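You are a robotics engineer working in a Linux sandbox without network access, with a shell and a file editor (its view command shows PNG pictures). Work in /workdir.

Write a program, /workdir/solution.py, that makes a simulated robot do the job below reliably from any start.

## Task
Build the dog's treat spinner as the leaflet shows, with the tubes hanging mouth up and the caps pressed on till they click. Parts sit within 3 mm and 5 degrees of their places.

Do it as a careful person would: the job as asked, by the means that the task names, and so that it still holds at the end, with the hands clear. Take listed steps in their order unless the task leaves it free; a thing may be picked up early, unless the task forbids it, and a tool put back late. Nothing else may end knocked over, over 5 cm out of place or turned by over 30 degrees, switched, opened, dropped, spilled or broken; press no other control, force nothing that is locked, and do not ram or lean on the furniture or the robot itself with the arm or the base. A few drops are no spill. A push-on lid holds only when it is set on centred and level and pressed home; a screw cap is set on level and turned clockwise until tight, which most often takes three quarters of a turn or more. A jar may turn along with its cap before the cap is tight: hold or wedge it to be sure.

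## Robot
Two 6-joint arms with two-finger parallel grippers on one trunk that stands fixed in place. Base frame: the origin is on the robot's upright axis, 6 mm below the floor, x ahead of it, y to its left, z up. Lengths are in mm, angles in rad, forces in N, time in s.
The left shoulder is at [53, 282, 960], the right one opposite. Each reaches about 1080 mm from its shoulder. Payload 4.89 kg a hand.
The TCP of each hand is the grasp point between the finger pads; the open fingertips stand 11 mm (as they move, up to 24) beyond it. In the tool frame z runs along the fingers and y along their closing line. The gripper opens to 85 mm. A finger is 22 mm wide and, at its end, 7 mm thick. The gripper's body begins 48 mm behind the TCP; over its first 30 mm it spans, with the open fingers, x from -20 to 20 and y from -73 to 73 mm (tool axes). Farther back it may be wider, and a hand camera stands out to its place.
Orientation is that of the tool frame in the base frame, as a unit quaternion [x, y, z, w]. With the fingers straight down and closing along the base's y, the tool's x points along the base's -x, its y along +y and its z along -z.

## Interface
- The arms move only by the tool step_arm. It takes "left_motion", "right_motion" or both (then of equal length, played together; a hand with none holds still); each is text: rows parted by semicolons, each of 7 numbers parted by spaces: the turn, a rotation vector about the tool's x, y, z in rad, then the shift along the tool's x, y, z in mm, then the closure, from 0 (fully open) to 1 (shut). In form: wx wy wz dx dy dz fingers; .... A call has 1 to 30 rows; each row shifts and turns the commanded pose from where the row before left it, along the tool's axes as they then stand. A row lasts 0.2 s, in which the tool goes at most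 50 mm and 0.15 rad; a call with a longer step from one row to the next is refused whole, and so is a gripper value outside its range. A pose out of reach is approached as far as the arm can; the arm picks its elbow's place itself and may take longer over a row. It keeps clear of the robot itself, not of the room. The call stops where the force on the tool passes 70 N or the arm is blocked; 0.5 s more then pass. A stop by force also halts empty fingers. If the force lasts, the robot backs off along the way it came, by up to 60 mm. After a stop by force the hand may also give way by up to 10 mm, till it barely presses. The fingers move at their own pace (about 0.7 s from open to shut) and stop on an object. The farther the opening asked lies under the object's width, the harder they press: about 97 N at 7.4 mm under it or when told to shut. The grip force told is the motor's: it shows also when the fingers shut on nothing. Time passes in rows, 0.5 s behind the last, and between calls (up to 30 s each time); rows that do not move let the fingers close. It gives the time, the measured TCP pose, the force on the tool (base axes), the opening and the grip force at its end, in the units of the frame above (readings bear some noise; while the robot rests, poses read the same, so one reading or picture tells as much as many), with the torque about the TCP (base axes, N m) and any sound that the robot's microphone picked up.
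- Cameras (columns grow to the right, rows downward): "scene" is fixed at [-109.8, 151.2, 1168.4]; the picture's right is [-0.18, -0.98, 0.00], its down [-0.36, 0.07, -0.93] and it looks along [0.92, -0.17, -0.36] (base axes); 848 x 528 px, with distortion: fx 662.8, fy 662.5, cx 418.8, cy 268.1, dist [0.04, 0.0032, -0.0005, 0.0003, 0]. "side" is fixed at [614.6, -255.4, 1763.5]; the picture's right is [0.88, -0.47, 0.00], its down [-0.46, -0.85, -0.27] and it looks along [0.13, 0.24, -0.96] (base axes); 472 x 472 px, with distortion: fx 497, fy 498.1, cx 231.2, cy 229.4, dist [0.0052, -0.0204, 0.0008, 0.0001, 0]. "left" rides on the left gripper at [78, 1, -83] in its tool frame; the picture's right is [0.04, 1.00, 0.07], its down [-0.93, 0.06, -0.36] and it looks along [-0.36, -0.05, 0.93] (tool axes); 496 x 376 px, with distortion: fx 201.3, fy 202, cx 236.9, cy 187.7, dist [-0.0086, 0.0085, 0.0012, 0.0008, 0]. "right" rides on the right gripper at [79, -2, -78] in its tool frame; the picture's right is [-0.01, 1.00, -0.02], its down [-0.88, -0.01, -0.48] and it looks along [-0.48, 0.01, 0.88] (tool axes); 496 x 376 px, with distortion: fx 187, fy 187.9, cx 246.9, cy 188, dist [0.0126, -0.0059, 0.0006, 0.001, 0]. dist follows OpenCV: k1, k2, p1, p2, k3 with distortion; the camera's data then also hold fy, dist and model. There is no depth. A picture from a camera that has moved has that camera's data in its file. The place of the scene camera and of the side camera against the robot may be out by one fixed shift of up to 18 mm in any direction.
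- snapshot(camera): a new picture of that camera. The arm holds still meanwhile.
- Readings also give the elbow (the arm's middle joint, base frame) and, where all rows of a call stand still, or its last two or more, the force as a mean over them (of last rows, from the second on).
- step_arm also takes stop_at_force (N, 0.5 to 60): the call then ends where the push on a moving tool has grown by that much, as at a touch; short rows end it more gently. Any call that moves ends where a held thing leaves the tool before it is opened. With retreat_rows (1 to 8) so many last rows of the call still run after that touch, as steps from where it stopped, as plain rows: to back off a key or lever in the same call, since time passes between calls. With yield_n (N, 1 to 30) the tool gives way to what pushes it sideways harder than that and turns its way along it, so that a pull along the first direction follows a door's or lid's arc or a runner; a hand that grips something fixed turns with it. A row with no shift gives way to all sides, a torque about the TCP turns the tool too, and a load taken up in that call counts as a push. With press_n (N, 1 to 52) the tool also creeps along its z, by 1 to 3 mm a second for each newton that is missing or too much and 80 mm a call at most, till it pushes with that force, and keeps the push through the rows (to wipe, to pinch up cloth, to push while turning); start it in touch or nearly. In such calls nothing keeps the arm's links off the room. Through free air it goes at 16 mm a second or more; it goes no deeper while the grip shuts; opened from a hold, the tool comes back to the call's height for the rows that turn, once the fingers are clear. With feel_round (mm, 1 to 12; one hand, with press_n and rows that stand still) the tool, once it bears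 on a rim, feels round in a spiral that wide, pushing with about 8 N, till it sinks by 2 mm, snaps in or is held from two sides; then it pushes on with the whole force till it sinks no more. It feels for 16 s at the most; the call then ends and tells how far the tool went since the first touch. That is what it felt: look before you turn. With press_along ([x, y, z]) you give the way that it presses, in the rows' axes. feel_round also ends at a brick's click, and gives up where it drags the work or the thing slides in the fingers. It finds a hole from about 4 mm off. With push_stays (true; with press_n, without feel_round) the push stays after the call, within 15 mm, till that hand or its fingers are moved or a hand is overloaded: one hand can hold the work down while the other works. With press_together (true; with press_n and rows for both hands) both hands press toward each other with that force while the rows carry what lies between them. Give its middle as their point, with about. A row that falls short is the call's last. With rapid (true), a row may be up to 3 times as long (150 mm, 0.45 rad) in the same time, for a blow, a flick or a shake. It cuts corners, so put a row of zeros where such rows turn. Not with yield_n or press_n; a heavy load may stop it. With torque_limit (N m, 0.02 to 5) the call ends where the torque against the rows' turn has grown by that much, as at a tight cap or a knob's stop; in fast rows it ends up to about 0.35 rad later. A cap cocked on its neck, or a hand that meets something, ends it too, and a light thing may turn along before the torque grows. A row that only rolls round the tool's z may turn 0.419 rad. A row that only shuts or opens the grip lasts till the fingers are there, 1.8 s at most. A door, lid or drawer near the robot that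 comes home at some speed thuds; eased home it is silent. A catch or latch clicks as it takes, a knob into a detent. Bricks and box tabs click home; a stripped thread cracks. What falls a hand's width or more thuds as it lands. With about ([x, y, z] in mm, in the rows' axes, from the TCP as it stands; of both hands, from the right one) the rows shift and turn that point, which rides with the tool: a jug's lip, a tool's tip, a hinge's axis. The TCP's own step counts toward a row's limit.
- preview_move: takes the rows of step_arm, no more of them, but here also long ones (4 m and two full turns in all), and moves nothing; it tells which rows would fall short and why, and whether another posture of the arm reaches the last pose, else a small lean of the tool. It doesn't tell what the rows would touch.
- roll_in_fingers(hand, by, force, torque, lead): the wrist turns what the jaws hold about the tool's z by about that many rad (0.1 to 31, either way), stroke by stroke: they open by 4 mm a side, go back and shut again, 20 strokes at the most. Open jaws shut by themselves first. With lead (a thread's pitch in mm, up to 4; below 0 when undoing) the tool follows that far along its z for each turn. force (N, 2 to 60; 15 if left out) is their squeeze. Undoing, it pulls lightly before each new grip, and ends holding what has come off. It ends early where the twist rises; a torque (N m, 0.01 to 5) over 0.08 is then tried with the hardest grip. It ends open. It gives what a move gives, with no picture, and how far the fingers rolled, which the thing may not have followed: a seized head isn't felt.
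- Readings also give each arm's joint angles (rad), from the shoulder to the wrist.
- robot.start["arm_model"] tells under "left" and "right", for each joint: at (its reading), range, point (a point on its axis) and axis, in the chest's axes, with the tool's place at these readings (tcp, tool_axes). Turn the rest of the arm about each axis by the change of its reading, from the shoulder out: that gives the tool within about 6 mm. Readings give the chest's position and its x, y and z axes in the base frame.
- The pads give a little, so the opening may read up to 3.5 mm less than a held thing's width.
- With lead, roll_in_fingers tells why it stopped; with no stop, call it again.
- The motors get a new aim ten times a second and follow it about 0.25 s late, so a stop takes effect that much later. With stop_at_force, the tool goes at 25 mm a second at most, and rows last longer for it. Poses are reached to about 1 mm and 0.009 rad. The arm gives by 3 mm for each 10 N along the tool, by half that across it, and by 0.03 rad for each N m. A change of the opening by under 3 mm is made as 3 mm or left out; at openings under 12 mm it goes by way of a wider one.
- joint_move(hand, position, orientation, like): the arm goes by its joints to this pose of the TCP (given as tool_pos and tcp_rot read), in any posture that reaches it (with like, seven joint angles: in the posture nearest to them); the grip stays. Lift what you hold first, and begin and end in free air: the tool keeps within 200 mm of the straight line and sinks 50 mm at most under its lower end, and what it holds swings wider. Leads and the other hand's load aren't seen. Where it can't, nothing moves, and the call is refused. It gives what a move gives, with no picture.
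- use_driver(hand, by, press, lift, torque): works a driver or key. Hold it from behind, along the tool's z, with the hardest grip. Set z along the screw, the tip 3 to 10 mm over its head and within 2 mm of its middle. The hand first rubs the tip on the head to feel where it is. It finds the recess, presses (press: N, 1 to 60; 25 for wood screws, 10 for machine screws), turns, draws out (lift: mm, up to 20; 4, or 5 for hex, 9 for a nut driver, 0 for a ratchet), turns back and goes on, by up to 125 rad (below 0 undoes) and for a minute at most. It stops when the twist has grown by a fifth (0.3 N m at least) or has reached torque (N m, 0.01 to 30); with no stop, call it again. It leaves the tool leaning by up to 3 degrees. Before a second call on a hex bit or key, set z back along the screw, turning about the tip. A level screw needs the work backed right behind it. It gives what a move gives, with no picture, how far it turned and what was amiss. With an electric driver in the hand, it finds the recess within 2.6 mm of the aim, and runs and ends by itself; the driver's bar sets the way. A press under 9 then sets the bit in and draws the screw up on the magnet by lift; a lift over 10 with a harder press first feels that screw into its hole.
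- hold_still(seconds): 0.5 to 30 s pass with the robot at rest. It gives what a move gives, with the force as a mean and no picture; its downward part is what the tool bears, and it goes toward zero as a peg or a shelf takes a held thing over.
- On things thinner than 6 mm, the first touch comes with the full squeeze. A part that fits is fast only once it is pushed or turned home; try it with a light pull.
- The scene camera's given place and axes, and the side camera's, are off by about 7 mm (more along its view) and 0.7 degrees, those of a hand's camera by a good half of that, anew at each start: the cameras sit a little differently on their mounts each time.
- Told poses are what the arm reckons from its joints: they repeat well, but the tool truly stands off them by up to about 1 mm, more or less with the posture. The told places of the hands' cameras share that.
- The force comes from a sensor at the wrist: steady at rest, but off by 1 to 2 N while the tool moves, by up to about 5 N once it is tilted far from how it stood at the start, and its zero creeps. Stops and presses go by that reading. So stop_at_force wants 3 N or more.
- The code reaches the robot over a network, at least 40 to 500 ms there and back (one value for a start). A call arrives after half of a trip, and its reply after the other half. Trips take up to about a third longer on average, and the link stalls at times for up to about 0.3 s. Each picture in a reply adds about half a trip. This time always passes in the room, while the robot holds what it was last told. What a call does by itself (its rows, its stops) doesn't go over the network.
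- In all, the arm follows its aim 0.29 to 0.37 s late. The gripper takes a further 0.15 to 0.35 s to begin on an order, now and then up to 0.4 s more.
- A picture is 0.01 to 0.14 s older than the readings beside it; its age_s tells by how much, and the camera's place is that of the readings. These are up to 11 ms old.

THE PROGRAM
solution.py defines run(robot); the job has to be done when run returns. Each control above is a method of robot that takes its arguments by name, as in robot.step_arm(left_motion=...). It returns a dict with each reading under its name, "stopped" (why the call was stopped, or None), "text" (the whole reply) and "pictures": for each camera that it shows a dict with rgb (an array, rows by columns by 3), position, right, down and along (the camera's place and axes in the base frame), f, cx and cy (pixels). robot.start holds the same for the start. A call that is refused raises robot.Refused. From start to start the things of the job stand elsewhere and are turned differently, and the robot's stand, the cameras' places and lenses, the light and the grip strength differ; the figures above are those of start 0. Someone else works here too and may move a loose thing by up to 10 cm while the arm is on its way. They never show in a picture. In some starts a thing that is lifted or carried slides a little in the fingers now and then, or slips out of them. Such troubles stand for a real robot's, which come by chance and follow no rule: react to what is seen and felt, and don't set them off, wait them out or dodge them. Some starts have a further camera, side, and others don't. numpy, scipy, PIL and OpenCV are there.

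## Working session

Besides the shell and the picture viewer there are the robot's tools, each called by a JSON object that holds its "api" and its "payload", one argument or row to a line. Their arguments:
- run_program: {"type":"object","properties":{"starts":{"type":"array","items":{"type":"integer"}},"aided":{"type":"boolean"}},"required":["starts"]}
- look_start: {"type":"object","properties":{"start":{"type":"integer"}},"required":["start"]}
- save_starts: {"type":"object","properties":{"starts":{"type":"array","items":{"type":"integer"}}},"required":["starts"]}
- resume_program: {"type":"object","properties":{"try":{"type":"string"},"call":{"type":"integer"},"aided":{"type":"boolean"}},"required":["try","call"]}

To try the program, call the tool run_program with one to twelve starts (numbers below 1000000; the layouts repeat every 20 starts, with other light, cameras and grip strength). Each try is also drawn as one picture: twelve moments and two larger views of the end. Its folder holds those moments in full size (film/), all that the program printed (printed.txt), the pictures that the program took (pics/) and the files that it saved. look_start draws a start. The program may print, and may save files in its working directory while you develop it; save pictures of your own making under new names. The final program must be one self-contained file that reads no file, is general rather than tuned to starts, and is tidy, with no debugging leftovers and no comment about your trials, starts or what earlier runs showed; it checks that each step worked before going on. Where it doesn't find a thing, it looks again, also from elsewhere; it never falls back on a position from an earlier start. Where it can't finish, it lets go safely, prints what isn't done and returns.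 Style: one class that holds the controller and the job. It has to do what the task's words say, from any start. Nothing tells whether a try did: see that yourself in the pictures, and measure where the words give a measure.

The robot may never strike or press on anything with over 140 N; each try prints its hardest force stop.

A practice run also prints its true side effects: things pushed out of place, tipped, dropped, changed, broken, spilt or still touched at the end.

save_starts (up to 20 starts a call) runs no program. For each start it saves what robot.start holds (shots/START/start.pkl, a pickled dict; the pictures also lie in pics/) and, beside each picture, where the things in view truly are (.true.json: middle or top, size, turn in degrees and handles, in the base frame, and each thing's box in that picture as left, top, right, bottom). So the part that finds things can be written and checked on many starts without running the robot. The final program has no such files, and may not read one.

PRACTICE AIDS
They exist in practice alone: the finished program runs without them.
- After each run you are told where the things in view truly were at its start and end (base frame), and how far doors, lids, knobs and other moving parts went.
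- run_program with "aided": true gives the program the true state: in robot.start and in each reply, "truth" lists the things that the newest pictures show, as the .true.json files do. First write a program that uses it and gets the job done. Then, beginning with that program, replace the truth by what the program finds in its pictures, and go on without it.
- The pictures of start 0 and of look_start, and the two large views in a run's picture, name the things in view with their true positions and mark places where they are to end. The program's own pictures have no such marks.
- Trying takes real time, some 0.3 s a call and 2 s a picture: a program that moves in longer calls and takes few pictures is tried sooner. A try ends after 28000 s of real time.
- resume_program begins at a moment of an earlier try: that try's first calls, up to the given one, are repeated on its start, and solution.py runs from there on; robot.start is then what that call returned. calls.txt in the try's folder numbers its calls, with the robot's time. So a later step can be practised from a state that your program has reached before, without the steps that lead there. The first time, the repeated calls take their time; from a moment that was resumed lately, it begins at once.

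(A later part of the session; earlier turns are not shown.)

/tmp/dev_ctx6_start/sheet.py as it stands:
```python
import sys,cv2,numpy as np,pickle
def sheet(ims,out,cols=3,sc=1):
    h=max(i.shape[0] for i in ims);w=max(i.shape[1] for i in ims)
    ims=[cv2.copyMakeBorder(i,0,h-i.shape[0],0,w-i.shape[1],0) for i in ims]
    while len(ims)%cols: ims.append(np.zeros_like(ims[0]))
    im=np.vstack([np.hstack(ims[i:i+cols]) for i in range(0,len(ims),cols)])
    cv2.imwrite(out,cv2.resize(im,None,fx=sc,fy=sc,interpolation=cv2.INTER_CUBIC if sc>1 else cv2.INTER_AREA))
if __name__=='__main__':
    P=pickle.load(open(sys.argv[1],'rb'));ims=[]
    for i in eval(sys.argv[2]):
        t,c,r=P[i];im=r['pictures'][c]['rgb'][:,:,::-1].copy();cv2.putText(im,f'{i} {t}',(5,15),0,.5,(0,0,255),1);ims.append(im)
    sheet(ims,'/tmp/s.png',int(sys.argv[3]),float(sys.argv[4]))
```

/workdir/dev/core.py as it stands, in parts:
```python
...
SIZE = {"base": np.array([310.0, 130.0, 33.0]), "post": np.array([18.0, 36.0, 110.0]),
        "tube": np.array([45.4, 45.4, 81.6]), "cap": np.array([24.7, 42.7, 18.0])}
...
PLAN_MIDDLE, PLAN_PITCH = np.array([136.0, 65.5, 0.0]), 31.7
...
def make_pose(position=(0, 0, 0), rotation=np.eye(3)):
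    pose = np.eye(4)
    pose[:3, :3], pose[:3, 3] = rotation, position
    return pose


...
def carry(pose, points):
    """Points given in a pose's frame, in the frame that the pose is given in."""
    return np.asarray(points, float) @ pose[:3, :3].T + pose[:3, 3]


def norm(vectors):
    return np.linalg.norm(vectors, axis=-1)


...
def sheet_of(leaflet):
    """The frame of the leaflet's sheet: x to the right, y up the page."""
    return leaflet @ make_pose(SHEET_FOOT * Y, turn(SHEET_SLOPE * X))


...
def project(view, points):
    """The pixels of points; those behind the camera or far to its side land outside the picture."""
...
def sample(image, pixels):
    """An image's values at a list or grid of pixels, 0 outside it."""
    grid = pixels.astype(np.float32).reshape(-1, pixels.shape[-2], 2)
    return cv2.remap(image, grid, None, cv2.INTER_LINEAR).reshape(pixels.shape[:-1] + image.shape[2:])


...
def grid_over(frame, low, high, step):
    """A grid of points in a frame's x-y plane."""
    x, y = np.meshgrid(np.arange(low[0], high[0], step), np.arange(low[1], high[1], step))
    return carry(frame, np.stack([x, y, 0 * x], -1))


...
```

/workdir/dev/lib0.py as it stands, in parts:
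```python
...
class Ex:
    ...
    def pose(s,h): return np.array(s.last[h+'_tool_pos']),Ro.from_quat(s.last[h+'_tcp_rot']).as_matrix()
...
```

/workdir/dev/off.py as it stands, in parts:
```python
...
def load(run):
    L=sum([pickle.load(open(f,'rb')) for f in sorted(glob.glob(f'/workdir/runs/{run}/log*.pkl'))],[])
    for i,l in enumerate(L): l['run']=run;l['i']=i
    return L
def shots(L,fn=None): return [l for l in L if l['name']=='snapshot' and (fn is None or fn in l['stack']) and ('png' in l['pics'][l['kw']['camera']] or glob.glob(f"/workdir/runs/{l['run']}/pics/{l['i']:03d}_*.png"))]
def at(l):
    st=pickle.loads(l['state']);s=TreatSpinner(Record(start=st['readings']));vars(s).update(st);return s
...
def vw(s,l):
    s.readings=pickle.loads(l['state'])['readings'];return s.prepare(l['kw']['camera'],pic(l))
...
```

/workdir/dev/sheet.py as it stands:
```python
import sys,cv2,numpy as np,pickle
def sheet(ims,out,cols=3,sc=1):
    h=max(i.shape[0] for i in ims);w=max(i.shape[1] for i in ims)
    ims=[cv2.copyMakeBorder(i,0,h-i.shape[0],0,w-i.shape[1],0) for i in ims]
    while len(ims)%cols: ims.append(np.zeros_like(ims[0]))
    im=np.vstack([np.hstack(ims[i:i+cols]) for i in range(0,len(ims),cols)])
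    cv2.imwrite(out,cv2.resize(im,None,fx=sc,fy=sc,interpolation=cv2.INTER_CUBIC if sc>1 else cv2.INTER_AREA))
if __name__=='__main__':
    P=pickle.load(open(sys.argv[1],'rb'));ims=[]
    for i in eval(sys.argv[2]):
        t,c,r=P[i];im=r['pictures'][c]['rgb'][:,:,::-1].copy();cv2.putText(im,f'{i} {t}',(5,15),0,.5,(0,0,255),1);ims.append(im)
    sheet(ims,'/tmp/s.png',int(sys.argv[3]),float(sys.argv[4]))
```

View /tmp/s.png

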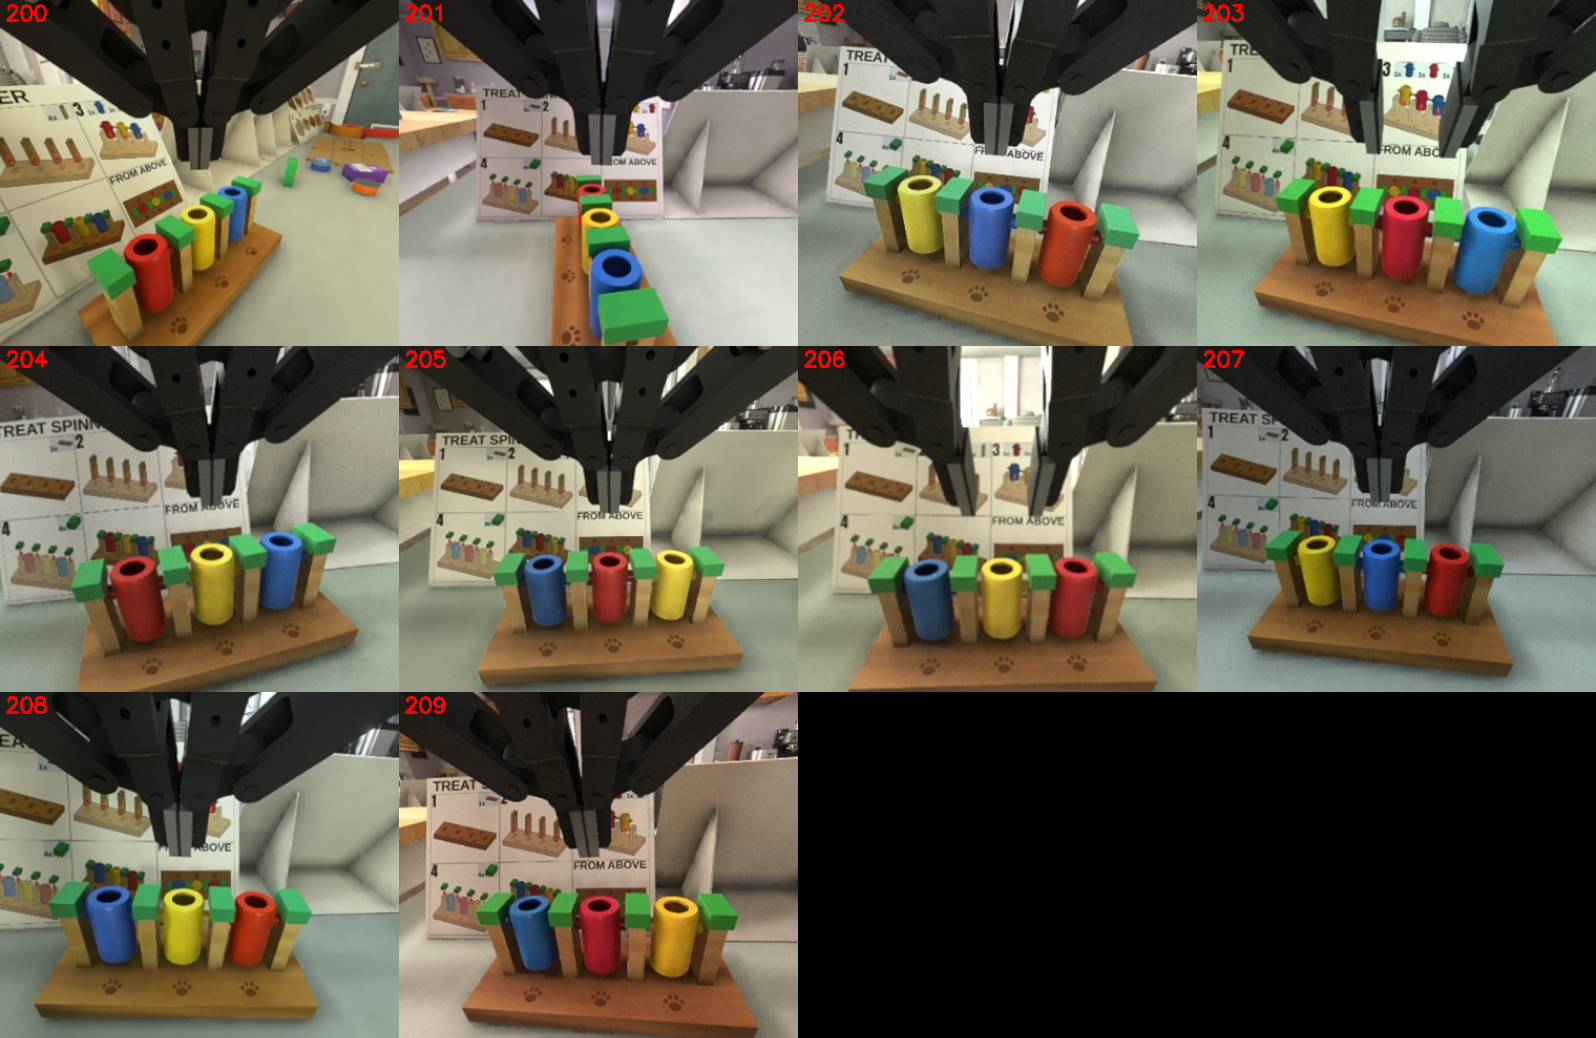

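```bash
cd /workdir/dev; OMP_NUM_THREADS=1 python3 - <<'E'
from off import *
ims=[]
for r in ('024_start101','024_start114','024_start104'):
    L=load(r);s=at(L[60]);V=[vw(s,l) for l in shots(L[:45],'circle')]
    top=s.base.pose@make_pose(SIZE['base']*s.scale*Z/2)
    for g,c in((grid_over(top,(-180,-85),(180,85),.7),top[:3,3]),(grid_over(sheet_of(s.leaflet),(136-72,65.5-34),(136+72,65.5+34),.28),carry(sheet_of(s.leaflet),PLAN_MIDDLE))):
        v=max(V,key=lambda v:sample(v.free,project(v,g)).mean()*3-norm(v.pose[:3,3]-c)/400)
        ims.append((sample(v.rgb,project(v,g))[::-1,:,::-1]*255).astype(np.uint8)[:242,:514].copy())
sheet(ims,'/tmp/s.png',2,1)
E
```

```text
(no output)
```

View /tmp/s.png

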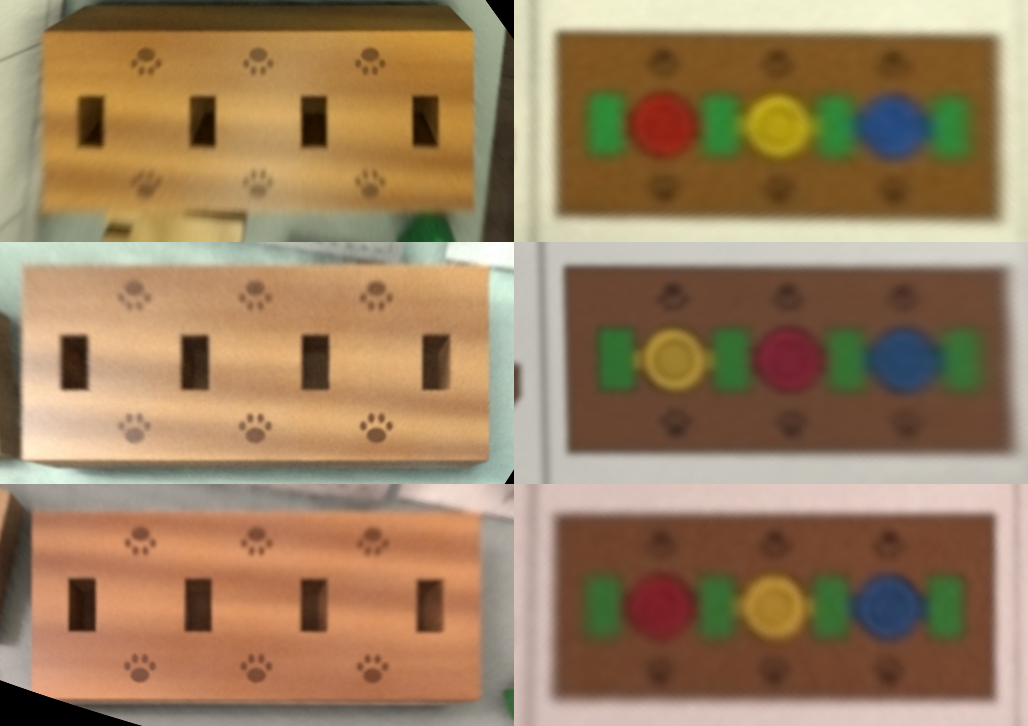

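```bash
cd /workdir && cmp solution.py dev/final_027.py && echo same && wc solution.py && python3 -m py_compile solution.py && echo ok && grep -n "open(\|truth\|pickle\|imwrite\|\.save(" solution.py | head
```

```text
same
 1733 11922 95164 solution.py
ok
```

```bash
cd /workdir && sed -n 1,420p solution.py
```

```text
"""Builds the treat spinner: four posts into the base, three tubes into the forks, four caps on top.

Lengths are in mm, angles in rad, and a pose is a 4 x 4 matrix in the base frame.
"""
from contextlib import suppress
from functools import lru_cache
from itertools import combinations, permutations, product
from types import SimpleNamespace as Record

import cv2
import numpy as np
from scipy import ndimage
from scipy.spatial.transform import Rotation

DEG = np.pi / 180
X, Y, Z = np.eye(3)
DOWN = np.diag([-1.0, 1.0, -1.0])
HALF_TURN = np.diag([-1.0, -1.0, 1.0, 1.0])
FLIP = np.diag([1.0, -1.0, -1.0, 1.0])

# The robot.
HANDS = ("left", "right")
SIDE = {"left": 1, "right": -1}
OTHER = {"left": "right", "right": "left"}
UPPER_ARM, FOREARM, WRIST_OFFSET, WRIST_LINK, HAND_LENGTH = 425.0, 392.2, 134.0, 100.0, 242.0
FULL_OPENING = 85.2
CAMERA_PLACE = np.array([80.0, 0.0, -81.0])
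CAMERA_DOUBT = np.array([2.5, 2.5, 5, 0.4 * DEG, 0.4 * DEG, 0.4 * DEG, 0.008, 1, 1, 0.003])  # see correct_view
FINGER_GAP = {False: 6.0, True: 3.0}  # between an open finger and the part, usually and where it is snug
SQUEEZE = 14.0  # how far under a part's width the fingers are asked to go
TOUCH = 5.0  # N
MOST_STEPS = 40  # in one go
MOST_SETBACKS = 10  # at any one place of the spinner
FLIGHT_LEVEL = 145.0  # above the table; lower down the hands only move up and down
FREE_RAY = np.array([-0.19, 0.0, 0.98])  # the middle of what a hand's camera sees past the fingers

# The kit at scale 1. Its scale is measured at the start.
SIZE = {"base": np.array([310.0, 130.0, 33.0]), "post": np.array([18.0, 36.0, 110.0]),
        "tube": np.array([45.4, 45.4, 81.6]), "cap": np.array([24.7, 42.7, 18.0])}
PITCH = 80.05
SOCKET = np.array([18.7, 36.7, 20.0])
SLOT_WIDTH, SLOT_DEPTH = 9.0, 22.0
RIM_RADIUS, BORE_RADIUS = 21.1, 12.4
PIN_HEIGHT, PIN_RADIUS, PIN_REACH, BOSS_RADIUS, BOSS_REACH = 17.2, 3.8, 38.3, 7.7, 28.5
CAP_OVERLAP, CAP_WALL = 8.0, 3.0
ENTRY = {"post": SOCKET[2], "tube": SLOT_DEPTH + BOSS_RADIUS - PIN_RADIUS, "cap": CAP_OVERLAP}  # way into the seat
LIFT = {"post": 45.0, "tube": 92.0, "cap": 35.0}  # straight up till the part is clear of its neighbours
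TOLERANCE = 3.0, 5 * DEG
TUBE_COLOURS = ("red", "yellow", "blue")
KIT = (*product(["tube"], TUBE_COLOURS), ("post", "wood"), ("cap", "green"))
SURE = {"post": 0.43, "tube": 0.42, "cap": 0.55}  # the share of its edges that shows a part to be there
HUES = {"wood": (-22, 62), "red": (-40, 18), "yellow": (31, 76), "green": (88, 168), "blue": (185, 250)}
FACES = {"post": (-X, X, Y, -Y, Z, -Z), "tube": (Z, Y, -Y, -Z), "cap": (Z, X, -X, Y, -Y, -Z)}  # can lie uppermost

# The leaflet's sheet: its slope, its drawings as (darkness, outline), and the view from above on it.
SHEET_SLOPE, SHEET_HEIGHT, SHEET_FOOT = 62 * DEG, 297.0, -96.0
DRAWINGS = [(1.0, [(75, 40), (197, 40), (197, 91), (75, 91)]),
            (0.9, [(-58, 61), (44, 33), (62, 52), (47, 86), (-43, 109), (-46, 79)]),
            (0.5, [(-192, 39), (-91, 13), (-72, 34), (-93, 66), (-173, 86)]),
            (1.0, [(-194, 197), (-175, 218), (-72, 194), (-88, 165), (-193, 188)]),
            (0.5, [(-58, 170), (42, 146), (61, 168), (-40, 192)]),
            (0.55, [(77, 170), (177, 146), (196, 168), (170, 215), (105, 232)])]
HANDY = (-250, -390), (430, -150)  # corners of the stretch of table that both arms reach, in the leaflet's frame
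PROPS = (312, 568, 730)  # where along the leaflet the props of the next stands are, roughly
PLAN_MIDDLE, PLAN_PITCH = np.array([136.0, 65.5, 0.0]), 31.7


# ---------------------------------------------------------------------------- geometry

def turn(vector):
    """The rotation matrix of a rotation vector."""
    return cv2.Rodrigues(np.asarray(vector, float))[0]


def turn_vector(rotation):
    return Rotation.from_matrix(rotation).as_rotvec()


def make_pose(position=(0, 0, 0), rotation=np.eye(3)):
    pose = np.eye(4)
    pose[:3, :3], pose[:3, 3] = rotation, position
    return pose


def inverse(pose):
    return make_pose(-pose[:3, :3].T @ pose[:3, 3], pose[:3, :3].T)


def shifted(pose, shift):
    moved = np.array(pose, float)
    moved[..., :3, 3] += shift
    return moved


def carry(pose, points):
    """Points given in a pose's frame, in the frame that the pose is given in."""
    return np.asarray(points, float) @ pose[:3, :3].T + pose[:3, 3]


def norm(vectors):
    return np.linalg.norm(vectors, axis=-1)


def pose_gap(a, b):
    """The distance and the angle between two poses."""
    return norm(a[:3, 3] - b[:3, 3]), norm(turn_vector(a[:3, :3].T @ b[:3, :3]))


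def hand_rotation(twist, swing=(0, 0, 0)):
    """Fingers down, twisted about the vertical, then swung by a level rotation vector."""
    return turn(swing) @ turn(twist * Z) @ DOWN


def twist_and_swing(rotation):
    axis = np.cross(-Z, rotation[:, 2])
    swing = axis / max(norm(axis), 1e-9) * np.arctan2(norm(axis), -rotation[2, 2])
    rest = turn(-swing) @ rotation @ DOWN
    return np.arctan2(rest[1, 0], rest[0, 0]), swing


def between(start, goal, stride=45.0, long_way=False):
    """Poses one row apart that lead from start to goal, the hand twisting the short or the long way."""
    twist0, swing0 = twist_and_swing(start[:3, :3])
    twist1, swing1 = twist_and_swing(goal[:3, :3])
    twist = (twist1 - twist0 + np.pi) % (2 * np.pi) - np.pi
    if long_way:
        twist -= np.copysign(2 * np.pi, twist)
    shift, swing = goal[:3, 3] - start[:3, 3], swing1 - swing0
    count = int(np.ceil(max(norm(shift) / stride, (abs(twist) + norm(swing)) / 0.145, 1)))
    return [make_pose(start[:3, 3] + t * shift, hand_rotation(twist0 + t * twist, swing0 + t * swing))
            for t in np.arange(1, count + 1) / count]


def solid(pose, half, is_round=False):
    """A box, or a cylinder about its z."""
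    return Record(pose=pose, half=np.asarray(half, float), is_round=is_round)


def block(frame, low, high):
    """The box between two corners given in a frame."""
    low, high = np.asarray(low, float), np.asarray(high, float)
    return solid(frame @ make_pose((low + high) / 2), (high - low) / 2)


def distance_to(body, points):
    """The signed distance of points from a solid."""
    local = (points - body.pose[:3, 3]) @ body.pose[:3, :3]
    x, y, z = (np.abs(local[..., i]) - body.half[i] for i in range(3))
    if body.is_round:
        x, y = np.hypot(local[..., 0], local[..., 1]) - body.half[0], -1e3
    outside = np.sqrt(np.maximum(x, 0) ** 2 + np.maximum(y, 0) ** 2 + np.maximum(z, 0) ** 2)
    return outside + np.minimum(np.maximum(np.maximum(x, y), z), 0)


def hides(body, eye, points, grow=0.0):
    """Which points a solid hides from the eye."""
    origin = (eye - body.pose[:3, 3]) @ body.pose[:3, :3]
    rays = (points - eye) @ body.pose[:3, :3] + 1e-9
    half = body.half + grow
    ends = np.stack([(-half - origin) / rays, (half - origin) / rays])
    enter, leave = ends.min(0).max(1), ends.max(0).min(1)
    if body.is_round:
        a, b = (rays[:, :2] ** 2).sum(1), rays[:, :2] @ origin[:2]
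        root = np.sqrt(np.maximum(b * b - a * (origin[:2] @ origin[:2] - half[0] ** 2), 0))
        enter, leave = np.maximum(enter, (-b - root) / a), np.minimum(leave, (root - b) / a)
    return (enter < leave) & (enter < 1) & (leave > 0)


# ---------------------------------------------------------------------------- the arms

def nearer_hand(point):
    return "left" if point[1] > 0 else "right"


def fingertip(opening):
    """How far the fingertips stand beyond the TCP."""
    return np.interp(opening, [0, 18, 36, 48, 60, 72, 85], [23.6, 23.8, 22.6, 21.0, 18.5, 15.2, 10.4])


def hand_spheres(opening):
    """Rows of x, y, z and radius that fill the hand and its camera, in the tool frame."""
    inner, tip, knuckle = opening / 2, fingertip(opening), 40 + 0.15 * opening
    finger = [(x, inner + 3.5, tip - z, 3.8) for x in (-7.5, -2.5, 2.5, 7.5) for z in (3.8, 9, 15)]
    finger += [(x, inner + 6.5, tip - 1, 1) for x in (-10.3, -3.5, 3.5, 10.3)]
    finger += [(x, inner + 6.5, tip - z, 7) for x in (-6, 0, 6) for z in (22, 30, 37)]
    finger += [(x, inner + 11, tip - 48, 11) for x in (-8, 8)]
    finger += [(x, (inner + 17 + knuckle) / 2, (tip - 112) / 2, 13) for x in (-6, 6)]
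    finger += [(x, (inner + 17) / 2, -50, 11) for x in (-9, 9)]
    finger += [(0, knuckle, -68, 20), (0, 22, -70, 22), (0, 40, -90, 20)]
    body = [(0, 0, -70, 22), (0, 0, -105, 40), (88, 0, -98, 27), (58, 0, -118, 14), (-42, 0, -105, 19)]
    body += [(0, 0, -z, 44) for z in (130, 160, 190, 215)] + [(0, 0, -242, 52), (0, 0, -262, 52)]
    return np.array(finger + [(x, -y, z, r) for x, y, z, r in finger] + body, float)


def posture(hand, poses):
    """The arm's posture at tool poses: its links as spheres, its wrist's roll, and its strain.

    The strain is 0 well inside the working range and 1 at the limit of what the arm is asked to do.
    """
    side, tool_x, tool_z = SIDE[hand], poses[:, :3, 0], poses[:, :3, 2]
    root = np.array([60.0, 420.0 * side, 960.0])
    wrist = poses[:, :3, 3] - HAND_LENGTH * tool_z - root
    span = np.maximum(norm(wrist[:, :2]), WRIST_OFFSET)
    heading = np.arctan2(wrist[:, 1], wrist[:, 0]) + side * np.arcsin(WRIST_OFFSET / span)
    ahead = np.stack([np.cos(heading), np.sin(heading), 0 * heading], 1)
    across = np.cross(Z, ahead)
    pitch = np.arctan2(-(tool_z * ahead).sum(1), -tool_z[:, 2])
    link = np.cos(pitch)[:, None] * ahead - np.sin(pitch)[:, None] * Z
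    joint = wrist - WRIST_LINK * link
    forearm_end = joint + side * WRIST_OFFSET * across
    stretch = norm(forearm_end)
    bend = (UPPER_ARM ** 2 + stretch ** 2 - FOREARM ** 2) / (2 * UPPER_ARM * stretch)
    rise = np.arcsin(forearm_end[:, 2] / stretch) + np.arccos(np.clip(bend, -1, 1))
    elbow = UPPER_ARM * (np.cos(rise)[:, None] * ahead + np.sin(rise)[:, None] * Z)
    roll = np.arctan2((np.cross(-link, tool_x) * tool_z).sum(1), -(link * tool_x).sum(1))
    sway = np.arcsin(np.clip((tool_z * across).sum(1), -1, 1))
    strain = np.max([(stretch - 750) / 61, (330 - stretch) / 80, (np.abs(roll) - 2.4) / 0.48,
                     (np.abs(sway) / DEG - 55) / 17, (pitch / DEG - 45) / 20, (-pitch / DEG - 65) / 20,
                     0 * roll], 0)
    centres = [(wrist + joint) / 2, joint, (joint + forearm_end) / 2]
    centres += [forearm_end + t * (elbow - forearm_end) for t in np.linspace(0, 1, 8)]
    return Record(centres=np.stack(centres, 1) + root, radii=np.array([48, 58, 48] + [58] * 7 + [70]),
                  roll=roll, strain=strain)


def arm_spheres(hand, poses, spheres):
    """The centres and radii of the spheres that ride with the tool, followed by those of the arm."""
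    arm = posture(hand, poses)
    riding = spheres[:, :3] @ poses[:, :3, :3].transpose(0, 2, 1) + poses[:, None, :3, 3]
    return np.concatenate([riding, arm.centres], 1), np.concatenate([spheres[:, 3], arm.radii])


# ---------------------------------------------------------------------------- the parts' shapes

def make_part(kind, pose, colour=None):
    return Record(kind=kind, pose=pose, colour=colour or ("green" if kind == "cap" else "wood"))


def sheet_of(leaflet):
    """The frame of the leaflet's sheet: x to the right, y up the page."""
    return leaflet @ make_pose(SHEET_FOOT * Y, turn(SHEET_SLOPE * X))


def solids_of(part, scale):
    half = SIZE[part.kind] * scale / 2
    if part.kind != "tube":
        return [solid(part.pose, half)]
    axle = part.pose @ make_pose(PIN_HEIGHT * scale * Z, turn(90 * DEG * Y))
    return [solid(part.pose, half, True), solid(axle, scale * np.array([BOSS_RADIUS, BOSS_RADIUS, BOSS_REACH]), True),
            solid(axle, scale * np.array([PIN_RADIUS, PIN_RADIUS, PIN_REACH]), True)]


def part_spheres(kind, pose, scale):
    """Rows of x, y, z and radius that fill a part at a pose."""
    rows = {"post": [(0, y, z, 9) for y in (-9.5, 9.5) for z in np.linspace(-46, 46, 7)],
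            "tube": [(0, 0, z, 23) for z in (-18, 0, 18)] + [(x, 0, PIN_HEIGHT, 4.5) for x in (-34, -27, 27, 34)]
            + [(17 * np.cos(a), 17 * np.sin(a), -35, 6) for a in np.arange(6) * 60 * DEG],
            "cap": [(x, y, 0, 9) for x in (-4, 4) for y in (-13, 0, 13)]}[kind]
    rows = scale * np.array(rows, float)
    return np.column_stack([carry(pose, rows[:, :3]), rows[:, 3]])


def resting_pose(kind, face, spot, yaw, scale):
    """The pose of a part that rests on a spot with the given face uppermost."""
    along = X if face[2] else Z
    height = np.abs(face) @ SIZE[kind] * scale
    return make_pose(spot + height / 2 * Z, turn(yaw * Z) @ [along, np.cross(face, along), face])


@lru_cache(maxsize=None)
def grips_of(kind, scale):
    """The ways to hold a part: tool poses in its frame, with the width and the drawback of each."""
    yaws = {"post": {0: 0, 90: 0.8}, "cap": {0: 0, 90: 0.3},
            "tube": {yaw: min(abs(yaw), 45) / 100 for yaw in range(-75, 91, 15)}}[kind]
    heights = {"post": {47: 1.5, 38: 0.1, 25: 0, 0: 0.4, -30: 0.8, -47: 2}, "cap": {5: 1.5, 0: 0, -5: 1.5},
               "tube": {22: 0, 0: 0.6, -16: 0.8, -32: 2}}[kind]
    depths = (10,) if kind == "tube" else (6, 3, 0.5, -1.5)
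    bodies = solids_of(make_part(kind, np.eye(4)), scale)
    poses, widths, costs = [], [], []
    for yaw in yaws:
        width = SIZE[kind][0 if yaw == 90 else 1] * scale
        spheres = hand_spheres(width + 1)
        for height, depth, angle, sign in product(heights, depths, range(0, 360, 10), (1, -1)):
            closing = sign * turn(yaw * DEG * Z) @ Y
            approach = turn(angle * DEG * closing) @ -Z
            pose = make_pose(height * scale * Z + (depth - fingertip(width)) * approach,
                             np.array([np.cross(closing, approach), closing, approach]).T)
            if all(np.all(distance_to(body, carry(pose, spheres[:, :3])) > spheres[:, 3]) for body in bodies):
                poses.append(pose)
                widths.append(width)
                costs.append(yaws[yaw] + heights[height] + 0.05 * (10 - depth))
    return Record(poses=np.array(poses), widths=np.array(widths), costs=np.array(costs))


def way_out(kind, scale, poses, grips, opening):
    """For grips on a part at poses: the room that the open fingers have, and how far they draw back before rising."""
    spheres, bodies = hand_spheres(opening), solids_of(make_part(kind, np.eye(4)), scale)
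    spheres = spheres[spheres[:, 3] < 15]
    points = spheres[:, :3] @ grips[:, :3, :3].transpose(0, 2, 1) + grips[:, None, :3, 3]
    room, back = np.full(len(grips), -np.inf), np.zeros(len(grips))
    for distance in (0, 20, 40):
        rest = np.flatnonzero(room < 2.5)
        steps = [(d, 0) for d in range(0, distance, 7)] + [(distance, rise) for rise in range(0, 66, 6)]
        way = points[rest] + [rise * poses[rest, None, 2, :3] - d * grips[rest, None, :3, 2] for d, rise in steps]
        least = np.min([distance_to(body, way) - spheres[:, 3] for body in bodies], (0, 1, 3))
        better = least > room[rest] + 0.5
        room[rest[better]], back[rest[better]] = least[better], distance
    return room, back


def straight_edge(middle, half, face_a, face_b):
    """Samples of an edge: point, direction, and the way across each of its two faces."""
    count = int(np.clip(norm(half) / 1.5, 3, 10) + norm(half) / 12)
    return [(middle + t * half, half / norm(half), face_a, face_b)
            for t in np.linspace(-1, 1, count) * (1 - 2.2 / norm(half))]


def round_edge(middle, axis, radius, inward, depth, count):
    """Samples of a rim; its flat face reaches inward from it, and its wall down the axis."""
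    first = np.cross(axis, Y)
    spokes = [np.cos(a) * first + np.sin(a) * Y for a in np.arange(count) * 2 * np.pi / count]
    return [(middle + radius * spoke, np.cross(axis, spoke), -inward * spoke, -depth * axis) for spoke in spokes]


def hole_edges(middle, half_a, half_b, depth, land):
    """Samples of the rim of a rectangular hole."""
    return [sample for a, b in ((half_a, half_b), (half_b, half_a)) for sign in (-1, 1)
            for sample in straight_edge(middle + sign * a, b, sign * a / norm(a) * land, depth)]


@lru_cache(maxsize=None)
def fixed_edges(kind):
    """The samples of a part's edges at scale 1."""
    half = np.diag(SIZE[kind] / 2)
    if kind == "tube":
        radius, wall = RIM_RADIUS, RIM_RADIUS - BORE_RADIUS
        samples = round_edge(half[2], Z, radius, wall, 80, 40) + round_edge(half[2], Z, BORE_RADIUS, -wall, 30, 32)
        samples += round_edge(Z - half[2], -Z, half[0, 0] - 0.2, radius, 80, 32)
        for end in (X, -X):
            samples += round_edge(PIN_HEIGHT * Z + BOSS_REACH * end, end, BOSS_RADIUS, 16, 8, 16)
        return np.array(samples)
    samples = [sample for a, b, c in (half, half[[1, 2, 0]], half[[2, 0, 1]]) for i, j in product((-1, 1), repeat=2)
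               for sample in straight_edge(i * b + j * c, a, -2 * i * b, -2 * j * c)]
    if kind == "base":
        for k in range(4):
            samples += hole_edges(half[2] + (k - 1.5) * PITCH * X, SOCKET * X / 2, SOCKET * Y / 2, -60 * Z, 20)
    elif kind == "cap":
        samples += hole_edges(-half[2], half[0] - CAP_WALL * X, half[1] - CAP_WALL * Y, CAP_OVERLAP * Z, CAP_WALL)
    else:
        samples = [s for s in samples if abs(s[0][1]) > SLOT_WIDTH / 2 + 1.5 or s[0][2] < 0]
        for face in (-half[0], half[0]):
            samples += straight_edge(face + half[2] - SLOT_DEPTH * Z, SLOT_WIDTH / 2 * Y, -30 * Z, -2 * face)
            for side in (-Y, Y):
                samples += straight_edge(face + half[2] + (SLOT_WIDTH * side - SLOT_DEPTH * Z) / 2,
                                         SLOT_DEPTH / 2 * Z, 13 * side, -2 * face)
    return np.array(samples)


def outline_edges(eye, middle, half, radius):
    """Samples of the two lines along which the eye sees a cylinder end."""
    axis = half / norm(half)
    toward = eye - middle - (eye - middle) @ axis * axis
    if norm(toward) < 1.5 * radius:
        return []
    near, toward = radius / norm(toward), toward / norm(toward)
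    samples = []
    for sign in (-1, 1):
        spoke = near * toward + sign * np.sqrt(1 - near ** 2) * np.cross(axis, toward)
        away = sign * np.cross(axis, spoke)
        samples += straight_edge(middle + radius * spoke, half, -radius * (spoke + away), radius * (away - spoke))
    return samples


def edges_of(part, scale, eye):
    """A part's edge samples in the base frame, and which of them belong to its steel pins."""
    samples, steel = fixed_edges(part.kind), []
    if part.kind == "tube":
        eye = carry(inverse(part.pose), eye) / scale
        plastic = outline_edges(eye, 0 * Z, SIZE["tube"] * Z / 2, SIZE["tube"][0] / 2)
        for end in (X, -X):
            plastic += outline_edges(eye, PIN_HEIGHT * Z + (BOSS_REACH - 3.5) * end, 4 * end, BOSS_RADIUS)
            steel += outline_edges(eye, PIN_HEIGHT * Z + (PIN_REACH - 4) * end, 5 * end, PIN_RADIUS)
            steel += round_edge(PIN_HEIGHT * Z + PIN_REACH * end, end, PIN_RADIUS, 8, 8, 8)
        samples = np.array([*samples, *plastic, *steel])
    samples = scale * samples @ part.pose[:3, :3].T
    samples[:, 0] += part.pose[:3, 3]
    return samples, np.arange(len(samples)) >= len(samples) - len(steel)


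# ---------------------------------------------------------------------------- pictures

def ramp(values, low, high):
    return np.clip((values - low) / (high - low), 0, 1)


def project(view, points):
    """The pixels of points; those behind the camera or far to its side land outside the picture."""
    local = (points - view.pose[:3, 3]) @ view.pose[:3, :3]
    depth = np.maximum(local[..., 2], 1e-3)
    x, y = np.clip(local[..., 0] / depth, -2, 2), np.clip(local[..., 1] / depth, -2, 2)
    k1, k2, p1, p2, k3 = view.dist
    r2 = x * x + y * y
    gain = 1 + np.clip(r2 * (k1 + r2 * (k2 + r2 * k3)), -0.25, 0.25)
    return np.stack([view.focal[0] * (x * gain + 2 * p1 * x * y + p2 * (r2 + 2 * x * x)) + view.centre[0],
                     view.focal[1] * (y * gain + 2 * p2 * x * y + p1 * (r2 + 2 * y * y)) + view.centre[1]], -1)


def sample(image, pixels):
    """An image's values at a list or grid of pixels, 0 outside it."""
    grid = pixels.astype(np.float32).reshape(-1, pixels.shape[-2], 2)
    return cv2.remap(image, grid, None, cv2.INTER_LINEAR).reshape(pixels.shape[:-1] + image.shape[2:])


def make_view(camera, picture):
    told = make_pose(picture["position"], np.array([picture["right"], picture["down"], picture["along"]]).T)
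    return Record(camera=camera, picture=picture, told=told, rgb=picture["rgb"].astype(np.float32) / 255)


def correct_view(view, fix):
    """Sets a view's camera to the told one, corrected in its place, axes, focal length, centre and distortion."""
```

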